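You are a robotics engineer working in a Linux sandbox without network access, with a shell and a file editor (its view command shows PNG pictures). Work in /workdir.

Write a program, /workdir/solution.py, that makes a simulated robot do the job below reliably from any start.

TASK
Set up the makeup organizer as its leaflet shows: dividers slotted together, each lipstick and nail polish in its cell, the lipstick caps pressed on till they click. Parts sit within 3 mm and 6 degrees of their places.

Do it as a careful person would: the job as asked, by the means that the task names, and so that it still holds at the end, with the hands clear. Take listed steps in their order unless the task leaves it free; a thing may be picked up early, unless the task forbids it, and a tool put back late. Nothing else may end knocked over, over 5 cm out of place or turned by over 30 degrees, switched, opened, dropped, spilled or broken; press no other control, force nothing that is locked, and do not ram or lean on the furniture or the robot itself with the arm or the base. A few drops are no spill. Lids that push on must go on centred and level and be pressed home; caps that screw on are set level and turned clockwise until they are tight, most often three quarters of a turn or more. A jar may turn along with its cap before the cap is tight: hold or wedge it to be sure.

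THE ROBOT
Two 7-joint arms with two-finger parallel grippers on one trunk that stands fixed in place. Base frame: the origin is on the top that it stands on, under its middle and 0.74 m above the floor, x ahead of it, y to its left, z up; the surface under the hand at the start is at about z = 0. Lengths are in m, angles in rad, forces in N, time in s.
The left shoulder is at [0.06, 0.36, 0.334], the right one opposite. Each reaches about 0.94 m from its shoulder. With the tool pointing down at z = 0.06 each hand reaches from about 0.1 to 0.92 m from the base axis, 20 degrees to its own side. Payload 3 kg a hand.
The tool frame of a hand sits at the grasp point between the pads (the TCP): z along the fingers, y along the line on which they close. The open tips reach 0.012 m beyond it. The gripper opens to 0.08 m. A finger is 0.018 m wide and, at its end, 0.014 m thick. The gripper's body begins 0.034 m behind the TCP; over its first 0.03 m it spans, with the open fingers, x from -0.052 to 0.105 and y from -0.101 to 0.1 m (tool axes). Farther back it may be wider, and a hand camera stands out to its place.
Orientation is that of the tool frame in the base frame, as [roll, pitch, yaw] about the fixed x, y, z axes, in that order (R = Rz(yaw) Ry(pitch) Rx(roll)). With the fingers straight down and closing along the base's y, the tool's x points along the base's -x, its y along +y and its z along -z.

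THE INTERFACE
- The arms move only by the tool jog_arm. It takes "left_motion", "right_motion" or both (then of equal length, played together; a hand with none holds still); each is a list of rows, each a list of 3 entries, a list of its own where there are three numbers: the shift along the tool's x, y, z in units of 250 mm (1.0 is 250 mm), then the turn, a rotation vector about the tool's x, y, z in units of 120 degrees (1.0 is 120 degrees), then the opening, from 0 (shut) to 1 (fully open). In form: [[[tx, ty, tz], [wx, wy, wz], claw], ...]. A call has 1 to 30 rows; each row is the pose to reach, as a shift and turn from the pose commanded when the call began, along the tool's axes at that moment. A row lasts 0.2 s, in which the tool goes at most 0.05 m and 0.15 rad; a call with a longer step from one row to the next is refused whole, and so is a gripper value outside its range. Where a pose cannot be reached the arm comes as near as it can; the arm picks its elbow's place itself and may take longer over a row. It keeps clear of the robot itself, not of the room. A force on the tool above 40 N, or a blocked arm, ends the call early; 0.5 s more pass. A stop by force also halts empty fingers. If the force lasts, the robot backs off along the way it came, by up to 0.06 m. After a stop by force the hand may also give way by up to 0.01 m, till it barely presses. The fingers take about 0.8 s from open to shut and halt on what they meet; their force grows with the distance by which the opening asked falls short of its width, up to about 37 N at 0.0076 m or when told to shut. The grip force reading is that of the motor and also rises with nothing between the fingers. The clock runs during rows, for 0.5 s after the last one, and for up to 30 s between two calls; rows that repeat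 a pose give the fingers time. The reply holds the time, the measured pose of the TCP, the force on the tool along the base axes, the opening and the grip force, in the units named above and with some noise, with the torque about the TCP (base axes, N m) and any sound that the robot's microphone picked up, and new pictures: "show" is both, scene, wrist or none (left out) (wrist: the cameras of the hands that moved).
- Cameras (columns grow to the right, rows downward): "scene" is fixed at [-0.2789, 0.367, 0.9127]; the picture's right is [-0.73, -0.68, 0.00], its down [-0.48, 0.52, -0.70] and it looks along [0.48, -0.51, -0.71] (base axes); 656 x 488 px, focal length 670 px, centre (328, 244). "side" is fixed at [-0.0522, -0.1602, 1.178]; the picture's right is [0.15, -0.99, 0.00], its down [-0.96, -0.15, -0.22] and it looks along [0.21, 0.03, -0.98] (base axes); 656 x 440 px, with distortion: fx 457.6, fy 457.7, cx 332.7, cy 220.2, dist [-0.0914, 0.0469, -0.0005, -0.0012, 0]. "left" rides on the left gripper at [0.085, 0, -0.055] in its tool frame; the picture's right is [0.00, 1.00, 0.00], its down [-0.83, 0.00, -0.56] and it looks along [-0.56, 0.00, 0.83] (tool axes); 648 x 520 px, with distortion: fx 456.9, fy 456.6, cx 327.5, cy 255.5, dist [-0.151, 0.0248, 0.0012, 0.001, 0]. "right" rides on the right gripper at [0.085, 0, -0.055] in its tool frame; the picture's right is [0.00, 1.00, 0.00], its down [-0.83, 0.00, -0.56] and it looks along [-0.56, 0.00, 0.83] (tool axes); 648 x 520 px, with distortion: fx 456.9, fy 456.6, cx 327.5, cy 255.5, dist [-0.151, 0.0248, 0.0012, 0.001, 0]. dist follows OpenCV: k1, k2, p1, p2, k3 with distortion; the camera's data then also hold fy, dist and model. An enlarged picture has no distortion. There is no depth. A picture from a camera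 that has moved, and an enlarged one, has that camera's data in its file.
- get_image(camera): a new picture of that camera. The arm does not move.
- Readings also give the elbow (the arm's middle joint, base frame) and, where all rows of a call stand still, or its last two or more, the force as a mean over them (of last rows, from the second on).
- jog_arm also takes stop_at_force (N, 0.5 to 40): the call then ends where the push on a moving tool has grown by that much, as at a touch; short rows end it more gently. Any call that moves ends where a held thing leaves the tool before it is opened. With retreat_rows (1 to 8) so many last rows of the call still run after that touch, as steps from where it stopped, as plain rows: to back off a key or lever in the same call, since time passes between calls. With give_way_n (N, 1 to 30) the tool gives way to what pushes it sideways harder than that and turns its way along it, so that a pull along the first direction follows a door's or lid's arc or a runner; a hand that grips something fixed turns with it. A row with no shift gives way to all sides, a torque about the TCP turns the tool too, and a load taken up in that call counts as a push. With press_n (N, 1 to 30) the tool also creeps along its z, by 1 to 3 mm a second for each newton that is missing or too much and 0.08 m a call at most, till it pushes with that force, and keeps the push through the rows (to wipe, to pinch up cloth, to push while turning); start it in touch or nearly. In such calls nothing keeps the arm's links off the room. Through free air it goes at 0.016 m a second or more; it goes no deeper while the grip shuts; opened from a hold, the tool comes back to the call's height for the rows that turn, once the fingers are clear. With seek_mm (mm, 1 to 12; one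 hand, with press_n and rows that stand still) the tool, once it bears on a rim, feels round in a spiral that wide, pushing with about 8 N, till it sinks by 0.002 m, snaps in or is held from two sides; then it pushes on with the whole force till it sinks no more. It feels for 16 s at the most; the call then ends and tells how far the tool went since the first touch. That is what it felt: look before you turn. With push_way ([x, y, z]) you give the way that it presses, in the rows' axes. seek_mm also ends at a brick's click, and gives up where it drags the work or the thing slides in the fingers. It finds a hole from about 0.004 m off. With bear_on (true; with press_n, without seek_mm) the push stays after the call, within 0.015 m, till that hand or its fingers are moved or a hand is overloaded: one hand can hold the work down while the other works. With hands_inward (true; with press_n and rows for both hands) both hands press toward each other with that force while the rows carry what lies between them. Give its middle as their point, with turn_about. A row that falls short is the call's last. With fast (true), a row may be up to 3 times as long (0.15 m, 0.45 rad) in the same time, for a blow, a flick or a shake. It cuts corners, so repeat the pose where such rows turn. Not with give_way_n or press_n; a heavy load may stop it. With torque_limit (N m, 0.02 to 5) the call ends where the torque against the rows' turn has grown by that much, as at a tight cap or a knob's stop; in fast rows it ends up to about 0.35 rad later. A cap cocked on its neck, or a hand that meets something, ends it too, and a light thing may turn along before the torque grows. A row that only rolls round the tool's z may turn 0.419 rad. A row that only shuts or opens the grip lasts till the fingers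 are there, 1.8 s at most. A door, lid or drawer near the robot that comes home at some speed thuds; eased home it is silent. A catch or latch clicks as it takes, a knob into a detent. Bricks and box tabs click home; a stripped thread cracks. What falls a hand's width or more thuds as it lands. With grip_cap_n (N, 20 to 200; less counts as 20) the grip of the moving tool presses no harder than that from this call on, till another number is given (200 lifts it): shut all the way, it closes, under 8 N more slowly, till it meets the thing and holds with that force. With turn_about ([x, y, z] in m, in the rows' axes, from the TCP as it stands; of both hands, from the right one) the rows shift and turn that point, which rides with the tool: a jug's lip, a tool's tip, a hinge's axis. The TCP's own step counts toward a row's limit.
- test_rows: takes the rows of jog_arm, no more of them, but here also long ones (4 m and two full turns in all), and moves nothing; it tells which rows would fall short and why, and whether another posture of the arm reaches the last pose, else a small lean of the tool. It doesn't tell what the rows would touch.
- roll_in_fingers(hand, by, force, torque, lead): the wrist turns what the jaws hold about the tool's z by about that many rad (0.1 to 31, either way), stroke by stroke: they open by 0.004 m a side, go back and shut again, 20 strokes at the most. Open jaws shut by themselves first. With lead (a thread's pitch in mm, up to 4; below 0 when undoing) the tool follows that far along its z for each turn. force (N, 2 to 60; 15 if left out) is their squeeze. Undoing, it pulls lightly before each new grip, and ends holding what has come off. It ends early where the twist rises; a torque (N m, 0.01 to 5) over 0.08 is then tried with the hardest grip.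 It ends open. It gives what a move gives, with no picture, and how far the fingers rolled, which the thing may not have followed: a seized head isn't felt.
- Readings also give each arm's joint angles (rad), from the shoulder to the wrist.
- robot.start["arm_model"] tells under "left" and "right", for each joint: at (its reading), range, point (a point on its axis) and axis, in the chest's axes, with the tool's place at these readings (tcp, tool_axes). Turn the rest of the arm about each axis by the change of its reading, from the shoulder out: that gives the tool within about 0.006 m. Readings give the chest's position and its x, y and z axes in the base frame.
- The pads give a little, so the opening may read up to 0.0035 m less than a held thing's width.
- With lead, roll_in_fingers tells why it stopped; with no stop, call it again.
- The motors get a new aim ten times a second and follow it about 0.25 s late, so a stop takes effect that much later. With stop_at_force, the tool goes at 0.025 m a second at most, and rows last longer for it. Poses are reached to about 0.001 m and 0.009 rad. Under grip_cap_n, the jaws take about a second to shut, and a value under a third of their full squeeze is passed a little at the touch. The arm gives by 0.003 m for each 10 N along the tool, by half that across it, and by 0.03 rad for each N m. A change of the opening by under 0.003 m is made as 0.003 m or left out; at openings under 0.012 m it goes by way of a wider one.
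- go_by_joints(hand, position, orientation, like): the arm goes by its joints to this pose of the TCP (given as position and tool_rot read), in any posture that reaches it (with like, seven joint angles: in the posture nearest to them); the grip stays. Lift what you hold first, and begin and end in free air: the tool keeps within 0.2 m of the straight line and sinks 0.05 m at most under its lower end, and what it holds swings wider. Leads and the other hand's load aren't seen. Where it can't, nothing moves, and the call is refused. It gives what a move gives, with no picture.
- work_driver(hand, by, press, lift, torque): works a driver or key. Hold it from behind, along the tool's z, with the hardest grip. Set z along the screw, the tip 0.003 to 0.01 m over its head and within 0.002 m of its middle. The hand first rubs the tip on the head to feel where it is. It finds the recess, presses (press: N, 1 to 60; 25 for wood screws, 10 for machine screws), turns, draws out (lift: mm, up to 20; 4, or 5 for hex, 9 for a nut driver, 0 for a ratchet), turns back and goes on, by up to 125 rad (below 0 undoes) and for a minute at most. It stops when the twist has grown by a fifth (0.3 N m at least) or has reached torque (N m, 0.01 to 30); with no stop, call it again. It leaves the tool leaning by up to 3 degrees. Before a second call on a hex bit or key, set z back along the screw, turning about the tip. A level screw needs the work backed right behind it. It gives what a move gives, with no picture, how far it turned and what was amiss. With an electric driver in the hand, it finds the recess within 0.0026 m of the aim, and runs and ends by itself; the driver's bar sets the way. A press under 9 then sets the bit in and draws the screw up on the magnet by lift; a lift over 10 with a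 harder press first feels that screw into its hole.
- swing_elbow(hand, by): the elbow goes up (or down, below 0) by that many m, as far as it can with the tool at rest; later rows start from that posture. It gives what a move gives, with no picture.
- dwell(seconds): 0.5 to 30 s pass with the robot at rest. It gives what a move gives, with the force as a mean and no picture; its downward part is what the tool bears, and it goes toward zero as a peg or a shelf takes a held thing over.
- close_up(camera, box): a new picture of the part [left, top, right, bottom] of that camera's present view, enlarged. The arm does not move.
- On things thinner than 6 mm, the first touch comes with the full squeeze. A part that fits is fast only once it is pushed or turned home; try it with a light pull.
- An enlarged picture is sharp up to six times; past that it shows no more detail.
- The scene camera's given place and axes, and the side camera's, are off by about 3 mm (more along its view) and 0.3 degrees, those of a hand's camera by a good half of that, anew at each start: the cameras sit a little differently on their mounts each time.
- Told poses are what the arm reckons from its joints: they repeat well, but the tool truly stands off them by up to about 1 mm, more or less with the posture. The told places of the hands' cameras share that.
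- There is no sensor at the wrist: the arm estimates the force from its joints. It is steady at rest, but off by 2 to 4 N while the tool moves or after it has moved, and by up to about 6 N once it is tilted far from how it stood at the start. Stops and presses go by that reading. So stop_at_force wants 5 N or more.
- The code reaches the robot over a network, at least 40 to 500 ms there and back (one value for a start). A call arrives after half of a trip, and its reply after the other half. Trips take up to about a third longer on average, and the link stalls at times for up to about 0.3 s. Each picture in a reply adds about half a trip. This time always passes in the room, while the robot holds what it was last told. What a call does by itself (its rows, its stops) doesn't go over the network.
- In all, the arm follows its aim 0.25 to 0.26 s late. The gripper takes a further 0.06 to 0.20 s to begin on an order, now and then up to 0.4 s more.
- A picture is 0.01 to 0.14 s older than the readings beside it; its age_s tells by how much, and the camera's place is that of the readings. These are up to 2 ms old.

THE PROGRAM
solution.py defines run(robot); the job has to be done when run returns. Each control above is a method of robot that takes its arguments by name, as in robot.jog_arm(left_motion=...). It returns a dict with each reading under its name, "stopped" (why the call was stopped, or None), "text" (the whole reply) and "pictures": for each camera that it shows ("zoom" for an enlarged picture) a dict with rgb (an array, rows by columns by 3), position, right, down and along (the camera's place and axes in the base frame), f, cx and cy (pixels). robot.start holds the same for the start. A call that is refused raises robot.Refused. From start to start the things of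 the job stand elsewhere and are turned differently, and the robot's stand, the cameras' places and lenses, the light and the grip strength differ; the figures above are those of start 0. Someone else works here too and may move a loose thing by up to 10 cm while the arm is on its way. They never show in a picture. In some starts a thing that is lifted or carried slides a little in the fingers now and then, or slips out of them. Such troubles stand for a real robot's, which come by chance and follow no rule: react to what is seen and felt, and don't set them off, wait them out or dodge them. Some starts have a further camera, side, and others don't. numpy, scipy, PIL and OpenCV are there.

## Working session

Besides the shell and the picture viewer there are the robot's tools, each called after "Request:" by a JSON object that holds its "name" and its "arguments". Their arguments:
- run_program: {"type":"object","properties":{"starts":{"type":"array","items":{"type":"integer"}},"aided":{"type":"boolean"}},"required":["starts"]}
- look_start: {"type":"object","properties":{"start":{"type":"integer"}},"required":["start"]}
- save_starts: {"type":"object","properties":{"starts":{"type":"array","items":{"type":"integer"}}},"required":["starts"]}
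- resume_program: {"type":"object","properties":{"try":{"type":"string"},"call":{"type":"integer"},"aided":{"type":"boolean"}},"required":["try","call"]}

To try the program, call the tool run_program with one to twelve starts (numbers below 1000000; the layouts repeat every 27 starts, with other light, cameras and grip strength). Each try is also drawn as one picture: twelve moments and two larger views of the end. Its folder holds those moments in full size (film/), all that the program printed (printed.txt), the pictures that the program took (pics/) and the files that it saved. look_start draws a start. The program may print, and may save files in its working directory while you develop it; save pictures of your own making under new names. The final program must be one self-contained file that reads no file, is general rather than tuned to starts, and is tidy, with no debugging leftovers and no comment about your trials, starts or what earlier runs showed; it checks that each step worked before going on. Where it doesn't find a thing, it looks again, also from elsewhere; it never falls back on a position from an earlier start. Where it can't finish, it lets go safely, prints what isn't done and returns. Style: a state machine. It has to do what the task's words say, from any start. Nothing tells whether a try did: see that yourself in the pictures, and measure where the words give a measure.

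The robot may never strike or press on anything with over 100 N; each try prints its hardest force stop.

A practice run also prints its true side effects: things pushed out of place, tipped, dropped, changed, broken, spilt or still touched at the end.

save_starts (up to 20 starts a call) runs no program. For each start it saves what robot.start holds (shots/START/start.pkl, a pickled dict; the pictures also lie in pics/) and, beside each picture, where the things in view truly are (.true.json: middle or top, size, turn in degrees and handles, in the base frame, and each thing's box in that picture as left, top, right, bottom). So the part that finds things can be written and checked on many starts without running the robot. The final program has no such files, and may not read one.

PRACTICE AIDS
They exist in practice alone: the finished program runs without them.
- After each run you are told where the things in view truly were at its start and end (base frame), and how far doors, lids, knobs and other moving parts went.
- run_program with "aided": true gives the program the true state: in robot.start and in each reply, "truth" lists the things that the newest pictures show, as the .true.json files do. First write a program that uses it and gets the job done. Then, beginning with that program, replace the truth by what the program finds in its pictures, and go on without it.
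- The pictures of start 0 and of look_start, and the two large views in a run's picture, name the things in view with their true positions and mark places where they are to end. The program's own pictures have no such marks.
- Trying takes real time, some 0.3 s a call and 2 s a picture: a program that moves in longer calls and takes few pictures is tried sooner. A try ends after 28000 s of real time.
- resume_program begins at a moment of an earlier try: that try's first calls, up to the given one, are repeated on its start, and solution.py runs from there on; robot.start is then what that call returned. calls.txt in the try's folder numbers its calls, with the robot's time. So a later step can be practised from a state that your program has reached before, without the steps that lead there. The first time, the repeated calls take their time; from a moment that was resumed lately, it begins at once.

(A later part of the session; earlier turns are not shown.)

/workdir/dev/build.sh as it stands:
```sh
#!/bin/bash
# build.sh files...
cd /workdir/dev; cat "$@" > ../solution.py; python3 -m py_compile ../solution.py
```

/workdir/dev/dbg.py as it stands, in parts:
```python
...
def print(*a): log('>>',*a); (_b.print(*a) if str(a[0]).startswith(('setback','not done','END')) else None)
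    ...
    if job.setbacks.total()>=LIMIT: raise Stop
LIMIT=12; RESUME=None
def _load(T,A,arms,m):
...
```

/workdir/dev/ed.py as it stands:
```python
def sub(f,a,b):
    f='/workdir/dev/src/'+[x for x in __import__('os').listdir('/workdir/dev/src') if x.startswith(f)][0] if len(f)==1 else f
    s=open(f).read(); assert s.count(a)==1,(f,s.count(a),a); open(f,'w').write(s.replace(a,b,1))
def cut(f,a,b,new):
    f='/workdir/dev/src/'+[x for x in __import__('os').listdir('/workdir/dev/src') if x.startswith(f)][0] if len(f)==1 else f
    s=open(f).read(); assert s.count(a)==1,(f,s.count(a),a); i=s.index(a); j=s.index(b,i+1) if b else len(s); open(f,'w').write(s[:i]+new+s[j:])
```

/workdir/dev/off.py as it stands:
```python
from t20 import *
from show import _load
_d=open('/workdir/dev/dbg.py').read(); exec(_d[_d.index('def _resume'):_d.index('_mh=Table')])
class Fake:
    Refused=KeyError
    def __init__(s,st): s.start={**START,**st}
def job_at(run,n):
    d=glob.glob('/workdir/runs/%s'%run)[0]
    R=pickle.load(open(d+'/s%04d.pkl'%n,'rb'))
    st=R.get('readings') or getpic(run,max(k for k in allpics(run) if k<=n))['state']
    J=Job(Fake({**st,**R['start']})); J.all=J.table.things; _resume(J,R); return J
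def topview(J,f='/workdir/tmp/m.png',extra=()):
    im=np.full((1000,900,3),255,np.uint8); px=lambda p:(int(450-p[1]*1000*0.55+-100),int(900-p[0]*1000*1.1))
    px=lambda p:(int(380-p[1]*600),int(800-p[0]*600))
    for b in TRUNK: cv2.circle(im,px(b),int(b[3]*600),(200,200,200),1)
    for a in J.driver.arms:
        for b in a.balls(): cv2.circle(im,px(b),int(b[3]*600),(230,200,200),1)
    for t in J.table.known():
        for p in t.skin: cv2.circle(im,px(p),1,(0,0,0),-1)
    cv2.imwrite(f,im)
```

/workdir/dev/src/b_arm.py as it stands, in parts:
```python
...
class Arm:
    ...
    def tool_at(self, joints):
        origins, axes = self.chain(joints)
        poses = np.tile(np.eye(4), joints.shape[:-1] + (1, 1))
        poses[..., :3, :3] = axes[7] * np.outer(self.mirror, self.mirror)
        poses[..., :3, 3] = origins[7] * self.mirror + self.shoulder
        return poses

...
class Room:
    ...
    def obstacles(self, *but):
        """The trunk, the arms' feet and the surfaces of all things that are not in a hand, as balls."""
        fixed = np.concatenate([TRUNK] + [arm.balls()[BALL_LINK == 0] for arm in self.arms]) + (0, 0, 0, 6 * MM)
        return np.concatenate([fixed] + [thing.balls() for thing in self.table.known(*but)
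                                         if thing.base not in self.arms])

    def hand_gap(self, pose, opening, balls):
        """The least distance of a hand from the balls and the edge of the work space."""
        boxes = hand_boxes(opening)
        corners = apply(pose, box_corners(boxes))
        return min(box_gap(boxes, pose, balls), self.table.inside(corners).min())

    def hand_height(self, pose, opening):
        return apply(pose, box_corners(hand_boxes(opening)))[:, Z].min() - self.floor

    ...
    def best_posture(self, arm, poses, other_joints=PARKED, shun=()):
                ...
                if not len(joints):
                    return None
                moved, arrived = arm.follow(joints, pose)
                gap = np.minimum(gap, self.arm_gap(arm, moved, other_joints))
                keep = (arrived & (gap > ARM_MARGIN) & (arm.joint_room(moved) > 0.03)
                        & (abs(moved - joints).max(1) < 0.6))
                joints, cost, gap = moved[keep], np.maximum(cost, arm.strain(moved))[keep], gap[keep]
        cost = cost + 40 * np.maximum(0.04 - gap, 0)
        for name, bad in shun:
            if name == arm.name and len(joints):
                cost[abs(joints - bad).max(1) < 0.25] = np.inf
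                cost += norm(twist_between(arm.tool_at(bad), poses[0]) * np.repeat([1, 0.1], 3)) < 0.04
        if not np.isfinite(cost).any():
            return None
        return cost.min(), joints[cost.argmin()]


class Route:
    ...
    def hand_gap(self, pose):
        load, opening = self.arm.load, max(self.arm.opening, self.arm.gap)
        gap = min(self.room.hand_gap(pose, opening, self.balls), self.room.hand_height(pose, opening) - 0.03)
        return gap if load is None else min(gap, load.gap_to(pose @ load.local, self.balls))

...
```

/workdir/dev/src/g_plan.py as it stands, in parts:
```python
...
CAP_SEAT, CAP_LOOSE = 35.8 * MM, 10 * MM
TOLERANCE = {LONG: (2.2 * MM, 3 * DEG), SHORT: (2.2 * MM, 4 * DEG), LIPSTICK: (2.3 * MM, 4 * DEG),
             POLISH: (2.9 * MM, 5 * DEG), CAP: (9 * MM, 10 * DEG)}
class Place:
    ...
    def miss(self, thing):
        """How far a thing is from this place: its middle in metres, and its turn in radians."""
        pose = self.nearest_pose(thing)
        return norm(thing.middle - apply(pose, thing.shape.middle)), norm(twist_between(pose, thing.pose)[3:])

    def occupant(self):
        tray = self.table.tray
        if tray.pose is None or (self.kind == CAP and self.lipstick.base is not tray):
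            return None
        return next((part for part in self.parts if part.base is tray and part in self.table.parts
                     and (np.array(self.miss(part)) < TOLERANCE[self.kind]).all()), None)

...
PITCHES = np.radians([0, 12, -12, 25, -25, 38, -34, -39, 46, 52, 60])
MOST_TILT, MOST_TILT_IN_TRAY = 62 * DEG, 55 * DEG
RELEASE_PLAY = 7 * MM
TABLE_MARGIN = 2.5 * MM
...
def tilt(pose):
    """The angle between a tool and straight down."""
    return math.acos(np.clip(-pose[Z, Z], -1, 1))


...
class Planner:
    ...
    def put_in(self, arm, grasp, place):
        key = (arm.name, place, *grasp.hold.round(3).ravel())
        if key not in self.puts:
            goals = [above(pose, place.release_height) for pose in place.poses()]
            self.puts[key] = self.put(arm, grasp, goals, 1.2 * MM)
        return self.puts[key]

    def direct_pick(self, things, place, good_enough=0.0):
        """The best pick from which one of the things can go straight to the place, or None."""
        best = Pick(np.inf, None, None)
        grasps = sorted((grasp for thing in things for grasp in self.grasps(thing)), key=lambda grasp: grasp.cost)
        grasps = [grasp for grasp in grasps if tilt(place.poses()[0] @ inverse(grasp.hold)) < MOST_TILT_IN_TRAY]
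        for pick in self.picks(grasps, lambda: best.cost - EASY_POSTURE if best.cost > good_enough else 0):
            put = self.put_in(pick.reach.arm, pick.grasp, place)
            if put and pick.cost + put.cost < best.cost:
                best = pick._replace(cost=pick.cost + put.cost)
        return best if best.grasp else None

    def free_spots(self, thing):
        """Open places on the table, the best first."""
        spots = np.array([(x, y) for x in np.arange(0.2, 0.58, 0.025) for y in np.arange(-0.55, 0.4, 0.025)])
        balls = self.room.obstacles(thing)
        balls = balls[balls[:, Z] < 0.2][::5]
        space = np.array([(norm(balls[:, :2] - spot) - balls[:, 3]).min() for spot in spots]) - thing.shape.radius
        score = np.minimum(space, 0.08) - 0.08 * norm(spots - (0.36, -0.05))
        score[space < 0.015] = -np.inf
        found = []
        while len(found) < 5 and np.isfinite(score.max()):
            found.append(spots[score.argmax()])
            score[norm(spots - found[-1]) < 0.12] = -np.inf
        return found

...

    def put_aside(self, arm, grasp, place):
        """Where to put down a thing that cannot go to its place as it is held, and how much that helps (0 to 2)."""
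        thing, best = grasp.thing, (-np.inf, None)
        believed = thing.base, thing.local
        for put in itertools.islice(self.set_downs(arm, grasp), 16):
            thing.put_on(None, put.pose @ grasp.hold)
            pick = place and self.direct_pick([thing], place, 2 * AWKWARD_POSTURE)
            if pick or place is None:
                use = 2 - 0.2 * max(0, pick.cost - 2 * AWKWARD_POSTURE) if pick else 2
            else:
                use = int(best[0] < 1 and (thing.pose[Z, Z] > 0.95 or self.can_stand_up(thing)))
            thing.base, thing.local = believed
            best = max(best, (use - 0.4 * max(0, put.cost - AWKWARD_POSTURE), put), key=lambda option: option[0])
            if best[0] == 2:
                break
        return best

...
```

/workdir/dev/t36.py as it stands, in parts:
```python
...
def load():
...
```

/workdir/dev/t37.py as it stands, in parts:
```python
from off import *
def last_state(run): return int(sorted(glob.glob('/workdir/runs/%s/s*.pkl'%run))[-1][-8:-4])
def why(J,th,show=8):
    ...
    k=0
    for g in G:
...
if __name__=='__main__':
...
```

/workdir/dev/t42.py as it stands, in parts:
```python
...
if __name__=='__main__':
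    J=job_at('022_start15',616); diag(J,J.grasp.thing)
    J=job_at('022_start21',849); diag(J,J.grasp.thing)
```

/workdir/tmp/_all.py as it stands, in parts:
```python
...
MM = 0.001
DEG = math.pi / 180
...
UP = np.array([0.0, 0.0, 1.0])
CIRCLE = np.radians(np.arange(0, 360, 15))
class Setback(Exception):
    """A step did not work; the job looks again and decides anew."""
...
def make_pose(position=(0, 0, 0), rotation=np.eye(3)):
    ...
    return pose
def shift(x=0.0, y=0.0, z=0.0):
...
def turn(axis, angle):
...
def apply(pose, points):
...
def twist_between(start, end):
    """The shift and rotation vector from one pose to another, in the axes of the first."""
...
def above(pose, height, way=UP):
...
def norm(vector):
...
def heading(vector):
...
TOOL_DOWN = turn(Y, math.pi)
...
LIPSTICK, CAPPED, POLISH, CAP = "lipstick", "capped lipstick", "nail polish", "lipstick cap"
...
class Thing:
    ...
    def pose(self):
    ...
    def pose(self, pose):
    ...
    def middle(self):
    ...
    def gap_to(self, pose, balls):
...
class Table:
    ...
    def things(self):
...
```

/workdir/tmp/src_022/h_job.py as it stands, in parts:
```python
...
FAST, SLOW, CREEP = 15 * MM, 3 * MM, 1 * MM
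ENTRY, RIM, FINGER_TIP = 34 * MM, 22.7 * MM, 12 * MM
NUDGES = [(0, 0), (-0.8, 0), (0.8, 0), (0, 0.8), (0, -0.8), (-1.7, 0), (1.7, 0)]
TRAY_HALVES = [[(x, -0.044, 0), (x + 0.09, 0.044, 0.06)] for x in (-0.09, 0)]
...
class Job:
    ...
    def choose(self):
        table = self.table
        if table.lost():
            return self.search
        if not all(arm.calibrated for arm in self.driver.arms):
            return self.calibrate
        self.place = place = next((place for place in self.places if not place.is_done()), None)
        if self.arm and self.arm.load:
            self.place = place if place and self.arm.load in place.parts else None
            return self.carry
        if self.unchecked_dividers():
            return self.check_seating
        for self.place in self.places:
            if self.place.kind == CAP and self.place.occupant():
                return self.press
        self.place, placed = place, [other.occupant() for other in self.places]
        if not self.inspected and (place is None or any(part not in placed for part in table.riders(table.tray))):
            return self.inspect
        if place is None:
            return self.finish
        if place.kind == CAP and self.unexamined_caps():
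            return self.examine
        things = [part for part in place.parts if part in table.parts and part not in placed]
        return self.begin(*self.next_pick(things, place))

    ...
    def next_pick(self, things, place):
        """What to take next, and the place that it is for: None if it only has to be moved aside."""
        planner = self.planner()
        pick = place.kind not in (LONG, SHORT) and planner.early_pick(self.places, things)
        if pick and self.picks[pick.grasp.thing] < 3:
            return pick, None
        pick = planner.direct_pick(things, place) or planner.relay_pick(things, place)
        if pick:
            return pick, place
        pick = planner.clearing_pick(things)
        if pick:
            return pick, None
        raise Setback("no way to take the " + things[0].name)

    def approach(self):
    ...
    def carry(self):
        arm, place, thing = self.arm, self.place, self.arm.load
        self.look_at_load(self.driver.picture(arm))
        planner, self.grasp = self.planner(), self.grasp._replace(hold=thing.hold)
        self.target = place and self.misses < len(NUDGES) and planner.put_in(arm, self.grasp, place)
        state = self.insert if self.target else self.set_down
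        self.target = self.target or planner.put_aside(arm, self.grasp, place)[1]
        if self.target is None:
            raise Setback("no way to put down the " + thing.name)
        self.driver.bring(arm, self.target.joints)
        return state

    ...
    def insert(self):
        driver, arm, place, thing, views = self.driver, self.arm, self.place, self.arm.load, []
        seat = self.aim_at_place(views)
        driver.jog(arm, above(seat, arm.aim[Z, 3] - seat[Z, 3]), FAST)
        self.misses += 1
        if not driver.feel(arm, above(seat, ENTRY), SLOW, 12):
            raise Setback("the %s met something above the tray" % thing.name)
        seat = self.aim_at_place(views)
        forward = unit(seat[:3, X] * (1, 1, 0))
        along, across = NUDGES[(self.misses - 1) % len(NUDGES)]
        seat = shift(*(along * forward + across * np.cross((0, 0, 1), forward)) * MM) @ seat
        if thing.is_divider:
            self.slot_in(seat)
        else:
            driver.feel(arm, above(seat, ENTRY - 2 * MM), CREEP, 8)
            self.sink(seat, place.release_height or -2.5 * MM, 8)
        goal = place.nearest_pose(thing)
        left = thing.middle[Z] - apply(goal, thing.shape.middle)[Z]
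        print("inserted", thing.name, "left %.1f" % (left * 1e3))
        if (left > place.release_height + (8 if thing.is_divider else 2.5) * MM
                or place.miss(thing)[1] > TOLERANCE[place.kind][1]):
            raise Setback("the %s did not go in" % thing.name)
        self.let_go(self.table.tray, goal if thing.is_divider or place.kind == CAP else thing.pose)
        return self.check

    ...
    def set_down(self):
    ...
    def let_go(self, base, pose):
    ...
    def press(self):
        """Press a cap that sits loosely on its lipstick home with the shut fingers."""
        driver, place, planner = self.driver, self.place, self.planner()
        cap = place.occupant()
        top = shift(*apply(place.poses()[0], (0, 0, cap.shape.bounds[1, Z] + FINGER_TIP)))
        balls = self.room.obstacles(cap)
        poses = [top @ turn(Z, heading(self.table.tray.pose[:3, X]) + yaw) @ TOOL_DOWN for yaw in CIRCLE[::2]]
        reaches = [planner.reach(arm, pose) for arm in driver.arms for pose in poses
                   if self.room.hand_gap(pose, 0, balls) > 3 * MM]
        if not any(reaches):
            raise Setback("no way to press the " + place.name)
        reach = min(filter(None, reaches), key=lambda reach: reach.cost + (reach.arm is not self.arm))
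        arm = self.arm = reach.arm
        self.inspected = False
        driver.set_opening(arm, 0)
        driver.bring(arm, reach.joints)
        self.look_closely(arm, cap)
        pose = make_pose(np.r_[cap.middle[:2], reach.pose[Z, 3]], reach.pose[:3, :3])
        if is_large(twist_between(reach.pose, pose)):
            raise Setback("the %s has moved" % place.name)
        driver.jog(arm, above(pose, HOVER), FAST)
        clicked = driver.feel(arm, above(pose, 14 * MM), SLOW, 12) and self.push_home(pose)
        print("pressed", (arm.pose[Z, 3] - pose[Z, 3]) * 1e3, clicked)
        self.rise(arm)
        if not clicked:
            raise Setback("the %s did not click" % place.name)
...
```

```bash
cd /workdir/dev; cat > /tmp/e.py <<'EOF'
from ed import *
sub('g',"MOST_TILT, MOST_TILT_IN_TRAY = 62 * DEG, 55 * DEG","MOST_TILT = 62 * DEG")
sub('g',"MOST_TILT_IN_TRAY]","MOST_TILT]")
# shunning
cut('b',"        for name, bad in shun:","        if not np.isfinite(cost).any():","""        shun = [bad for name, bad in shun if name == arm.name]
        failures = sum(norm(twist_between(arm.tool_at(bad), poses[0]) * np.repeat([1, 0.1], 3)) < 0.015 for bad in shun)
        cost += failures if failures < 2 else np.inf
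        for bad in shun:
            cost[abs(joints - bad).max(1) < 0.25] = np.inf
""")
sub('h',"""        raise Setback("no way to take the " + things[0].name)
""","""        self.driver.shunned.clear()
        self.inspected = False
        raise Setback("no way to take the " + things[0].name)
""")
sub('h',"NUDGES = [(0, 0), (-0.8, 0), (0.8, 0), (0, 0.8), (0, -0.8), (-1.7, 0), (1.7, 0)]","NUDGES = np.array([(0, 0), (1, 0), (-1, 0), (0, 1), (0, -1), (2, 0), (-2, 0)])")
sub('h',"""        along, across = NUDGES[(self.misses - 1) % len(NUDGES)]
        seat = shift(*(along * forward + across * np.cross((0, 0, 1), forward)) * MM) @ seat
""","""        along, across = NUDGES[(self.misses - 1) % len(NUDGES)] * (0.8 if thing.is_divider else 1.5) * MM
        seat = shift(*along * forward + across * np.cross(UP, forward)) @ seat
""")
cut('h',"        if (left > place.release_height + (8 if","        return self.check\n\n    def sink","""        if (left > (CAP_LOOSE + 2.5 * MM if thing.kind == CAP else 8 * MM)
                or place.miss(thing)[1] > TOLERANCE[place.kind][1]):
            raise Setback("the %s did not go in" % thing.name)
        self.let_go(self.table.tray, goal if thing.is_divider or thing.kind == CAP else above(thing.pose, -left))
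""")
# pressing
cut('h',"        top = shift(*apply(place.poses()[0], (0, 0, cap.shape.bounds[1, Z] + FINGER_TIP)))","        arm = self.arm = reach.arm","""        top = apply(place.poses()[0], (0, 0, cap.shape.bounds[1, Z]))
        reach = self.planner().press(cap, top, self.arm)
        if reach is None:
            driver.shunned.clear()
            raise Setback("no way to press the " + place.name)
""")
sub('h',"driver, place, planner = self.driver, self.place, self.planner()","driver, place = self.driver, self.place")
sub('h',"pose = make_pose(np.r_[cap.middle[:2], reach.pose[Z, 3]], reach.pose[:3, :3])","pose = shift(*(cap.middle - top)[:2]) @ reach.pose")
sub('h',"ENTRY, RIM, FINGER_TIP = 34 * MM, 22.7 * MM, 12 * MM","ENTRY, LONG_SLIDE = 34 * MM, 8 * MM")
sub('g',"    def free_spots(self, thing):",'''    def press(self, cap, top, arm_at_hand):
        """The easiest way to set the shut fingers on the top of a cap, flat if it can be, or None."""
        balls, yaws = self.room.obstacles(cap), heading(self.table.tray.pose[:3, X]) + CIRCLE[::2]
        for pitches in ([0], [12, -12], [25, -25], [38]):
            poses = [shift(*top) @ turn(Z, yaw) @ TOOL_DOWN @ turn(Y, pitch * DEG)
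                     @ shift(np.sign(pitch) * FINGER_HALF_WIDTH, 0, -FINGER_TIP) for yaw in yaws for pitch in pitches]
            reaches = [self.reach(arm, pose) for pose in poses if self.room.hand_gap(pose, 0, balls) > 3 * MM
                       for arm in self.room.arms]
            if any(reaches):
                return min(filter(None, reaches), key=lambda reach: reach.cost + (reach.arm is not arm_at_hand))
        return None

    def free_spots(self, thing):''')
sub('g',"RELEASE_PLAY = 7 * MM","RELEASE_PLAY, FINGER_TIP, FINGER_HALF_WIDTH = 7 * MM, 12 * MM, 9 * MM")
# put down as held
sub('g',"    def put_aside(self, arm, grasp, place):",'''    def put_as_held(self, arm, grasp):
        """A way to put a thing down just as it is turned: right under the hand if that is free, or None."""
        thing, balls = grasp.thing, self.room.obstacles()
        for spot in [thing.middle[:2]] + self.free_spots(thing):
            goals = [shift(*spot) @ thing.set_down(turn(Z, yaw) @ thing.pose) for yaw in CIRCLE]
            for group in (goals[:1], goals) if thing.gap_to(goals[0], balls) > 3 * MM else ():
                put = self.put(arm, grasp, group, 2 * MM)
                if put:
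                    return put
        return None

    def put_aside(self, arm, grasp, place):''')
cut('h',"        planner, self.grasp = self.planner(), self.grasp._replace(hold=thing.hold)","        if self.target is None:","""        is_loose = norm((thing.hold - self.grasp.hold)[:3, 3]) > LONG_SLIDE and not thing.is_divider
        planner, grasp = self.planner(), self.grasp._replace(hold=thing.hold)
        self.target = place and self.misses < len(NUDGES) and not is_loose and planner.put_in(arm, grasp, place)
        state = self.insert if self.target else self.set_down
        self.target = (self.target or (not is_loose and planner.put_aside(arm, grasp, place)[1])
                       or planner.put_as_held(arm, grasp))
""")
EOF
./py /tmp/e.py; grep -n "RIM\|FINGER_TIP" src/*.py; grep -n "self.grasp" src/h_job.py
```

```text
src/g_plan.py:68:RELEASE_PLAY, FINGER_TIP, FINGER_HALF_WIDTH = 7 * MM, 12 * MM, 9 * MM
src/g_plan.py:226:                     @ shift(np.sign(pitch) * FINGER_HALF_WIDTH, 0, -FINGER_TIP) for yaw in yaws for pitch in pitches]
28:        self.place = self.arm = self.grasp = self.target = self.view = None
194:        self.arm, self.grasp, self.target, self.place = pick.reach.arm, pick.grasp, pick.reach, place
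215:        driver, table, arm, grasp, thing = self.driver, self.table, self.arm, self.grasp, self.grasp.thing
235:        self.grasp = grasp._replace(pose=pose)
239:        driver, arm, grasp, thing = self.driver, self.arm, self.grasp, self.grasp.thing
263:        is_loose = norm((thing.hold - self.grasp.hold)[:3, 3]) > LONG_SLIDE and not thing.is_divider
264:        planner, grasp = self.planner(), self.grasp._replace(hold=thing.hold)
356:        self.driver.set_opening(arm, self.grasp.width + RELEASE_PLAY)
360:        self.look_closely(self.arm, self.grasp.thing)
```

```bash
cd /workdir/dev; cat > /tmp/e.py <<'EOF'
from ed import *
sub('b',"0.1], 3)) < 0.015 for bad in shun)","0.1], 3)) < 0.03 for bad in shun)")
sub('b',"failures if failures < 2 else","failures if failures < 3 else")
EOF
./py /tmp/e.py; ./build.sh src/*.py dbg.py; cat > /tmp/a.py <<'EOF'
from t37 import *
J=job_at('022_start0',last_state('022_start0')); place=[p for p in J.places if p.kind==CAP and p.occupant()][0]; cap=place.occupant()
top=apply(place.poses()[0],(0,0,cap.shape.bounds[1,Z])); t0=time.time(); r=J.planner().press(cap,top,J.arm); print(r.arm.name,r.cost,tilt(r.pose)/DEG,r.joints,J.room.hand_height(r.pose,0)-top[2],time.time()-t0)
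for f in sorted(glob.glob('/workdir/runs/022_start1/s*.pkl'))[::-1]:
    if pickle.load(open(f,'rb'))['state']=='carry': break
J=job_at('022_start1',int(f[-8:-4])); th=J.arm.load; t0=time.time(); r=J.planner().put_as_held(J.arm,J.grasp._replace(hold=th.hold)); print(r and (r.cost,r.pose[:3,3],tilt(r.pose)/DEG,J.arm.pose[:3,3]),time.time()-t0)
EOF
./py /tmp/a.py;  export OMP_NUM_THREADS=1; timeout 550 ./py t34.py 022_start15 022_start21 022_start17 022_start19 022_start3 022_start12
```

```text
left 0.5837688580529172 11.999999999999986 [ 1.395  0.209 -0.018  2.276  0.303  0.528 -1.035] 0.0 0.4049239158630371
None 0.03954935073852539
022_start15 True 131s ['EARLY/CLEAR tick cap l w24 c3.6/1.8 u2.0 up0 (13s)', 'tick cap 6.0', 'tick cap l w24 c2.9/0.5 u2.0 up0 (8s)', 'tick cap r w35 c5.2/0.4 u2.0 up0 (20s)', 'l polish 4.6']
022_start21 True 100s ['tick cap 4.4', 'tick cap r w24 c2.2/1.6 u2.0 up0 (8s)', 'tick cap r w24 c2.7/1.3 u2.0 up0 (10s)']
022_start17 True 122s ['tick cap l w24 c2.7/0.6 u2.0 up0 (9s)', 'tick cap 7.6', 'tick cap r w35 c4.9/0.6 u2.0 up0 (19s)']
022_start19 True 193s ['tick cap l w24 c2.2/0.7 u2.0 up0 (21s)', 'tick cap r w24 c3.0/1.2 u2.0 up0 (13s)', 'tick cap l w24 c3.5/0.5 u2.0 up0 (30s)']
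022_start3 True 140s ['tick cap 6.0', 'tick cap l w24 c2.3/1.3 u2.0 up-0 (9s)', 'tick cap l w35 c4.7/1.3 u2.0 up0 (8s)']
022_start12 True 100s ['tick cap l w24 c2.0/0.7 u2.0 up-0 (6s)', 'l polish 4.1']
```

```bash
cd /workdir/dev; cat > /tmp/e.py <<'EOF'
from ed import *
sub('g','''    def put_as_held(self, arm, grasp):
        """A way to put a thing down just as it is turned: right under the hand if that is free, or None."""
        thing, balls = grasp.thing, self.room.obstacles()
''','''    def put_as_taken(self, arm, grasp):
        """A way to put a thing down with the hand leaning as when it took it, right below if that is free, or None."""
        thing, balls, taken = grasp.thing, self.room.obstacles(), grasp.pose @ grasp.hold
''')
sub('g',"turn(Z, yaw) @ thing.pose) for yaw in CIRCLE]\n            for group","turn(Z, yaw) @ taken) for yaw in CIRCLE]\n            for group")
sub('h',"put_as_held","put_as_taken")
EOF
./py /tmp/e.py; ./build.sh src/*.py dbg.py; sed -i 's/put_as_held/put_as_taken/' /tmp/a.py; ./py /tmp/a.py; sed -i 's/^LIMIT=12/LIMIT=20/' dbg.py; ./build.sh src/*.py dbg.py; rm -rf /workdir/tmp/src_026; cp -r src /workdir/tmp/src_026; df -h /workdir | tail -1; du -sh /workdir/runs
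```

```text
left 0.5837688580529172 11.999999999999986 [ 1.395  0.209 -0.018  2.276  0.303  0.528 -1.035] 0.0 0.4624178409576416
(np.float64(1.105843633670039), array([0.374, 0.031, 0.026]), 37.99098452866687, array([ 0.345, -0.14 ,  0.177])) 0.17218661308288574
/dev/vda        252G   11G   71G  14% /
9.1G	/workdir/runs
```

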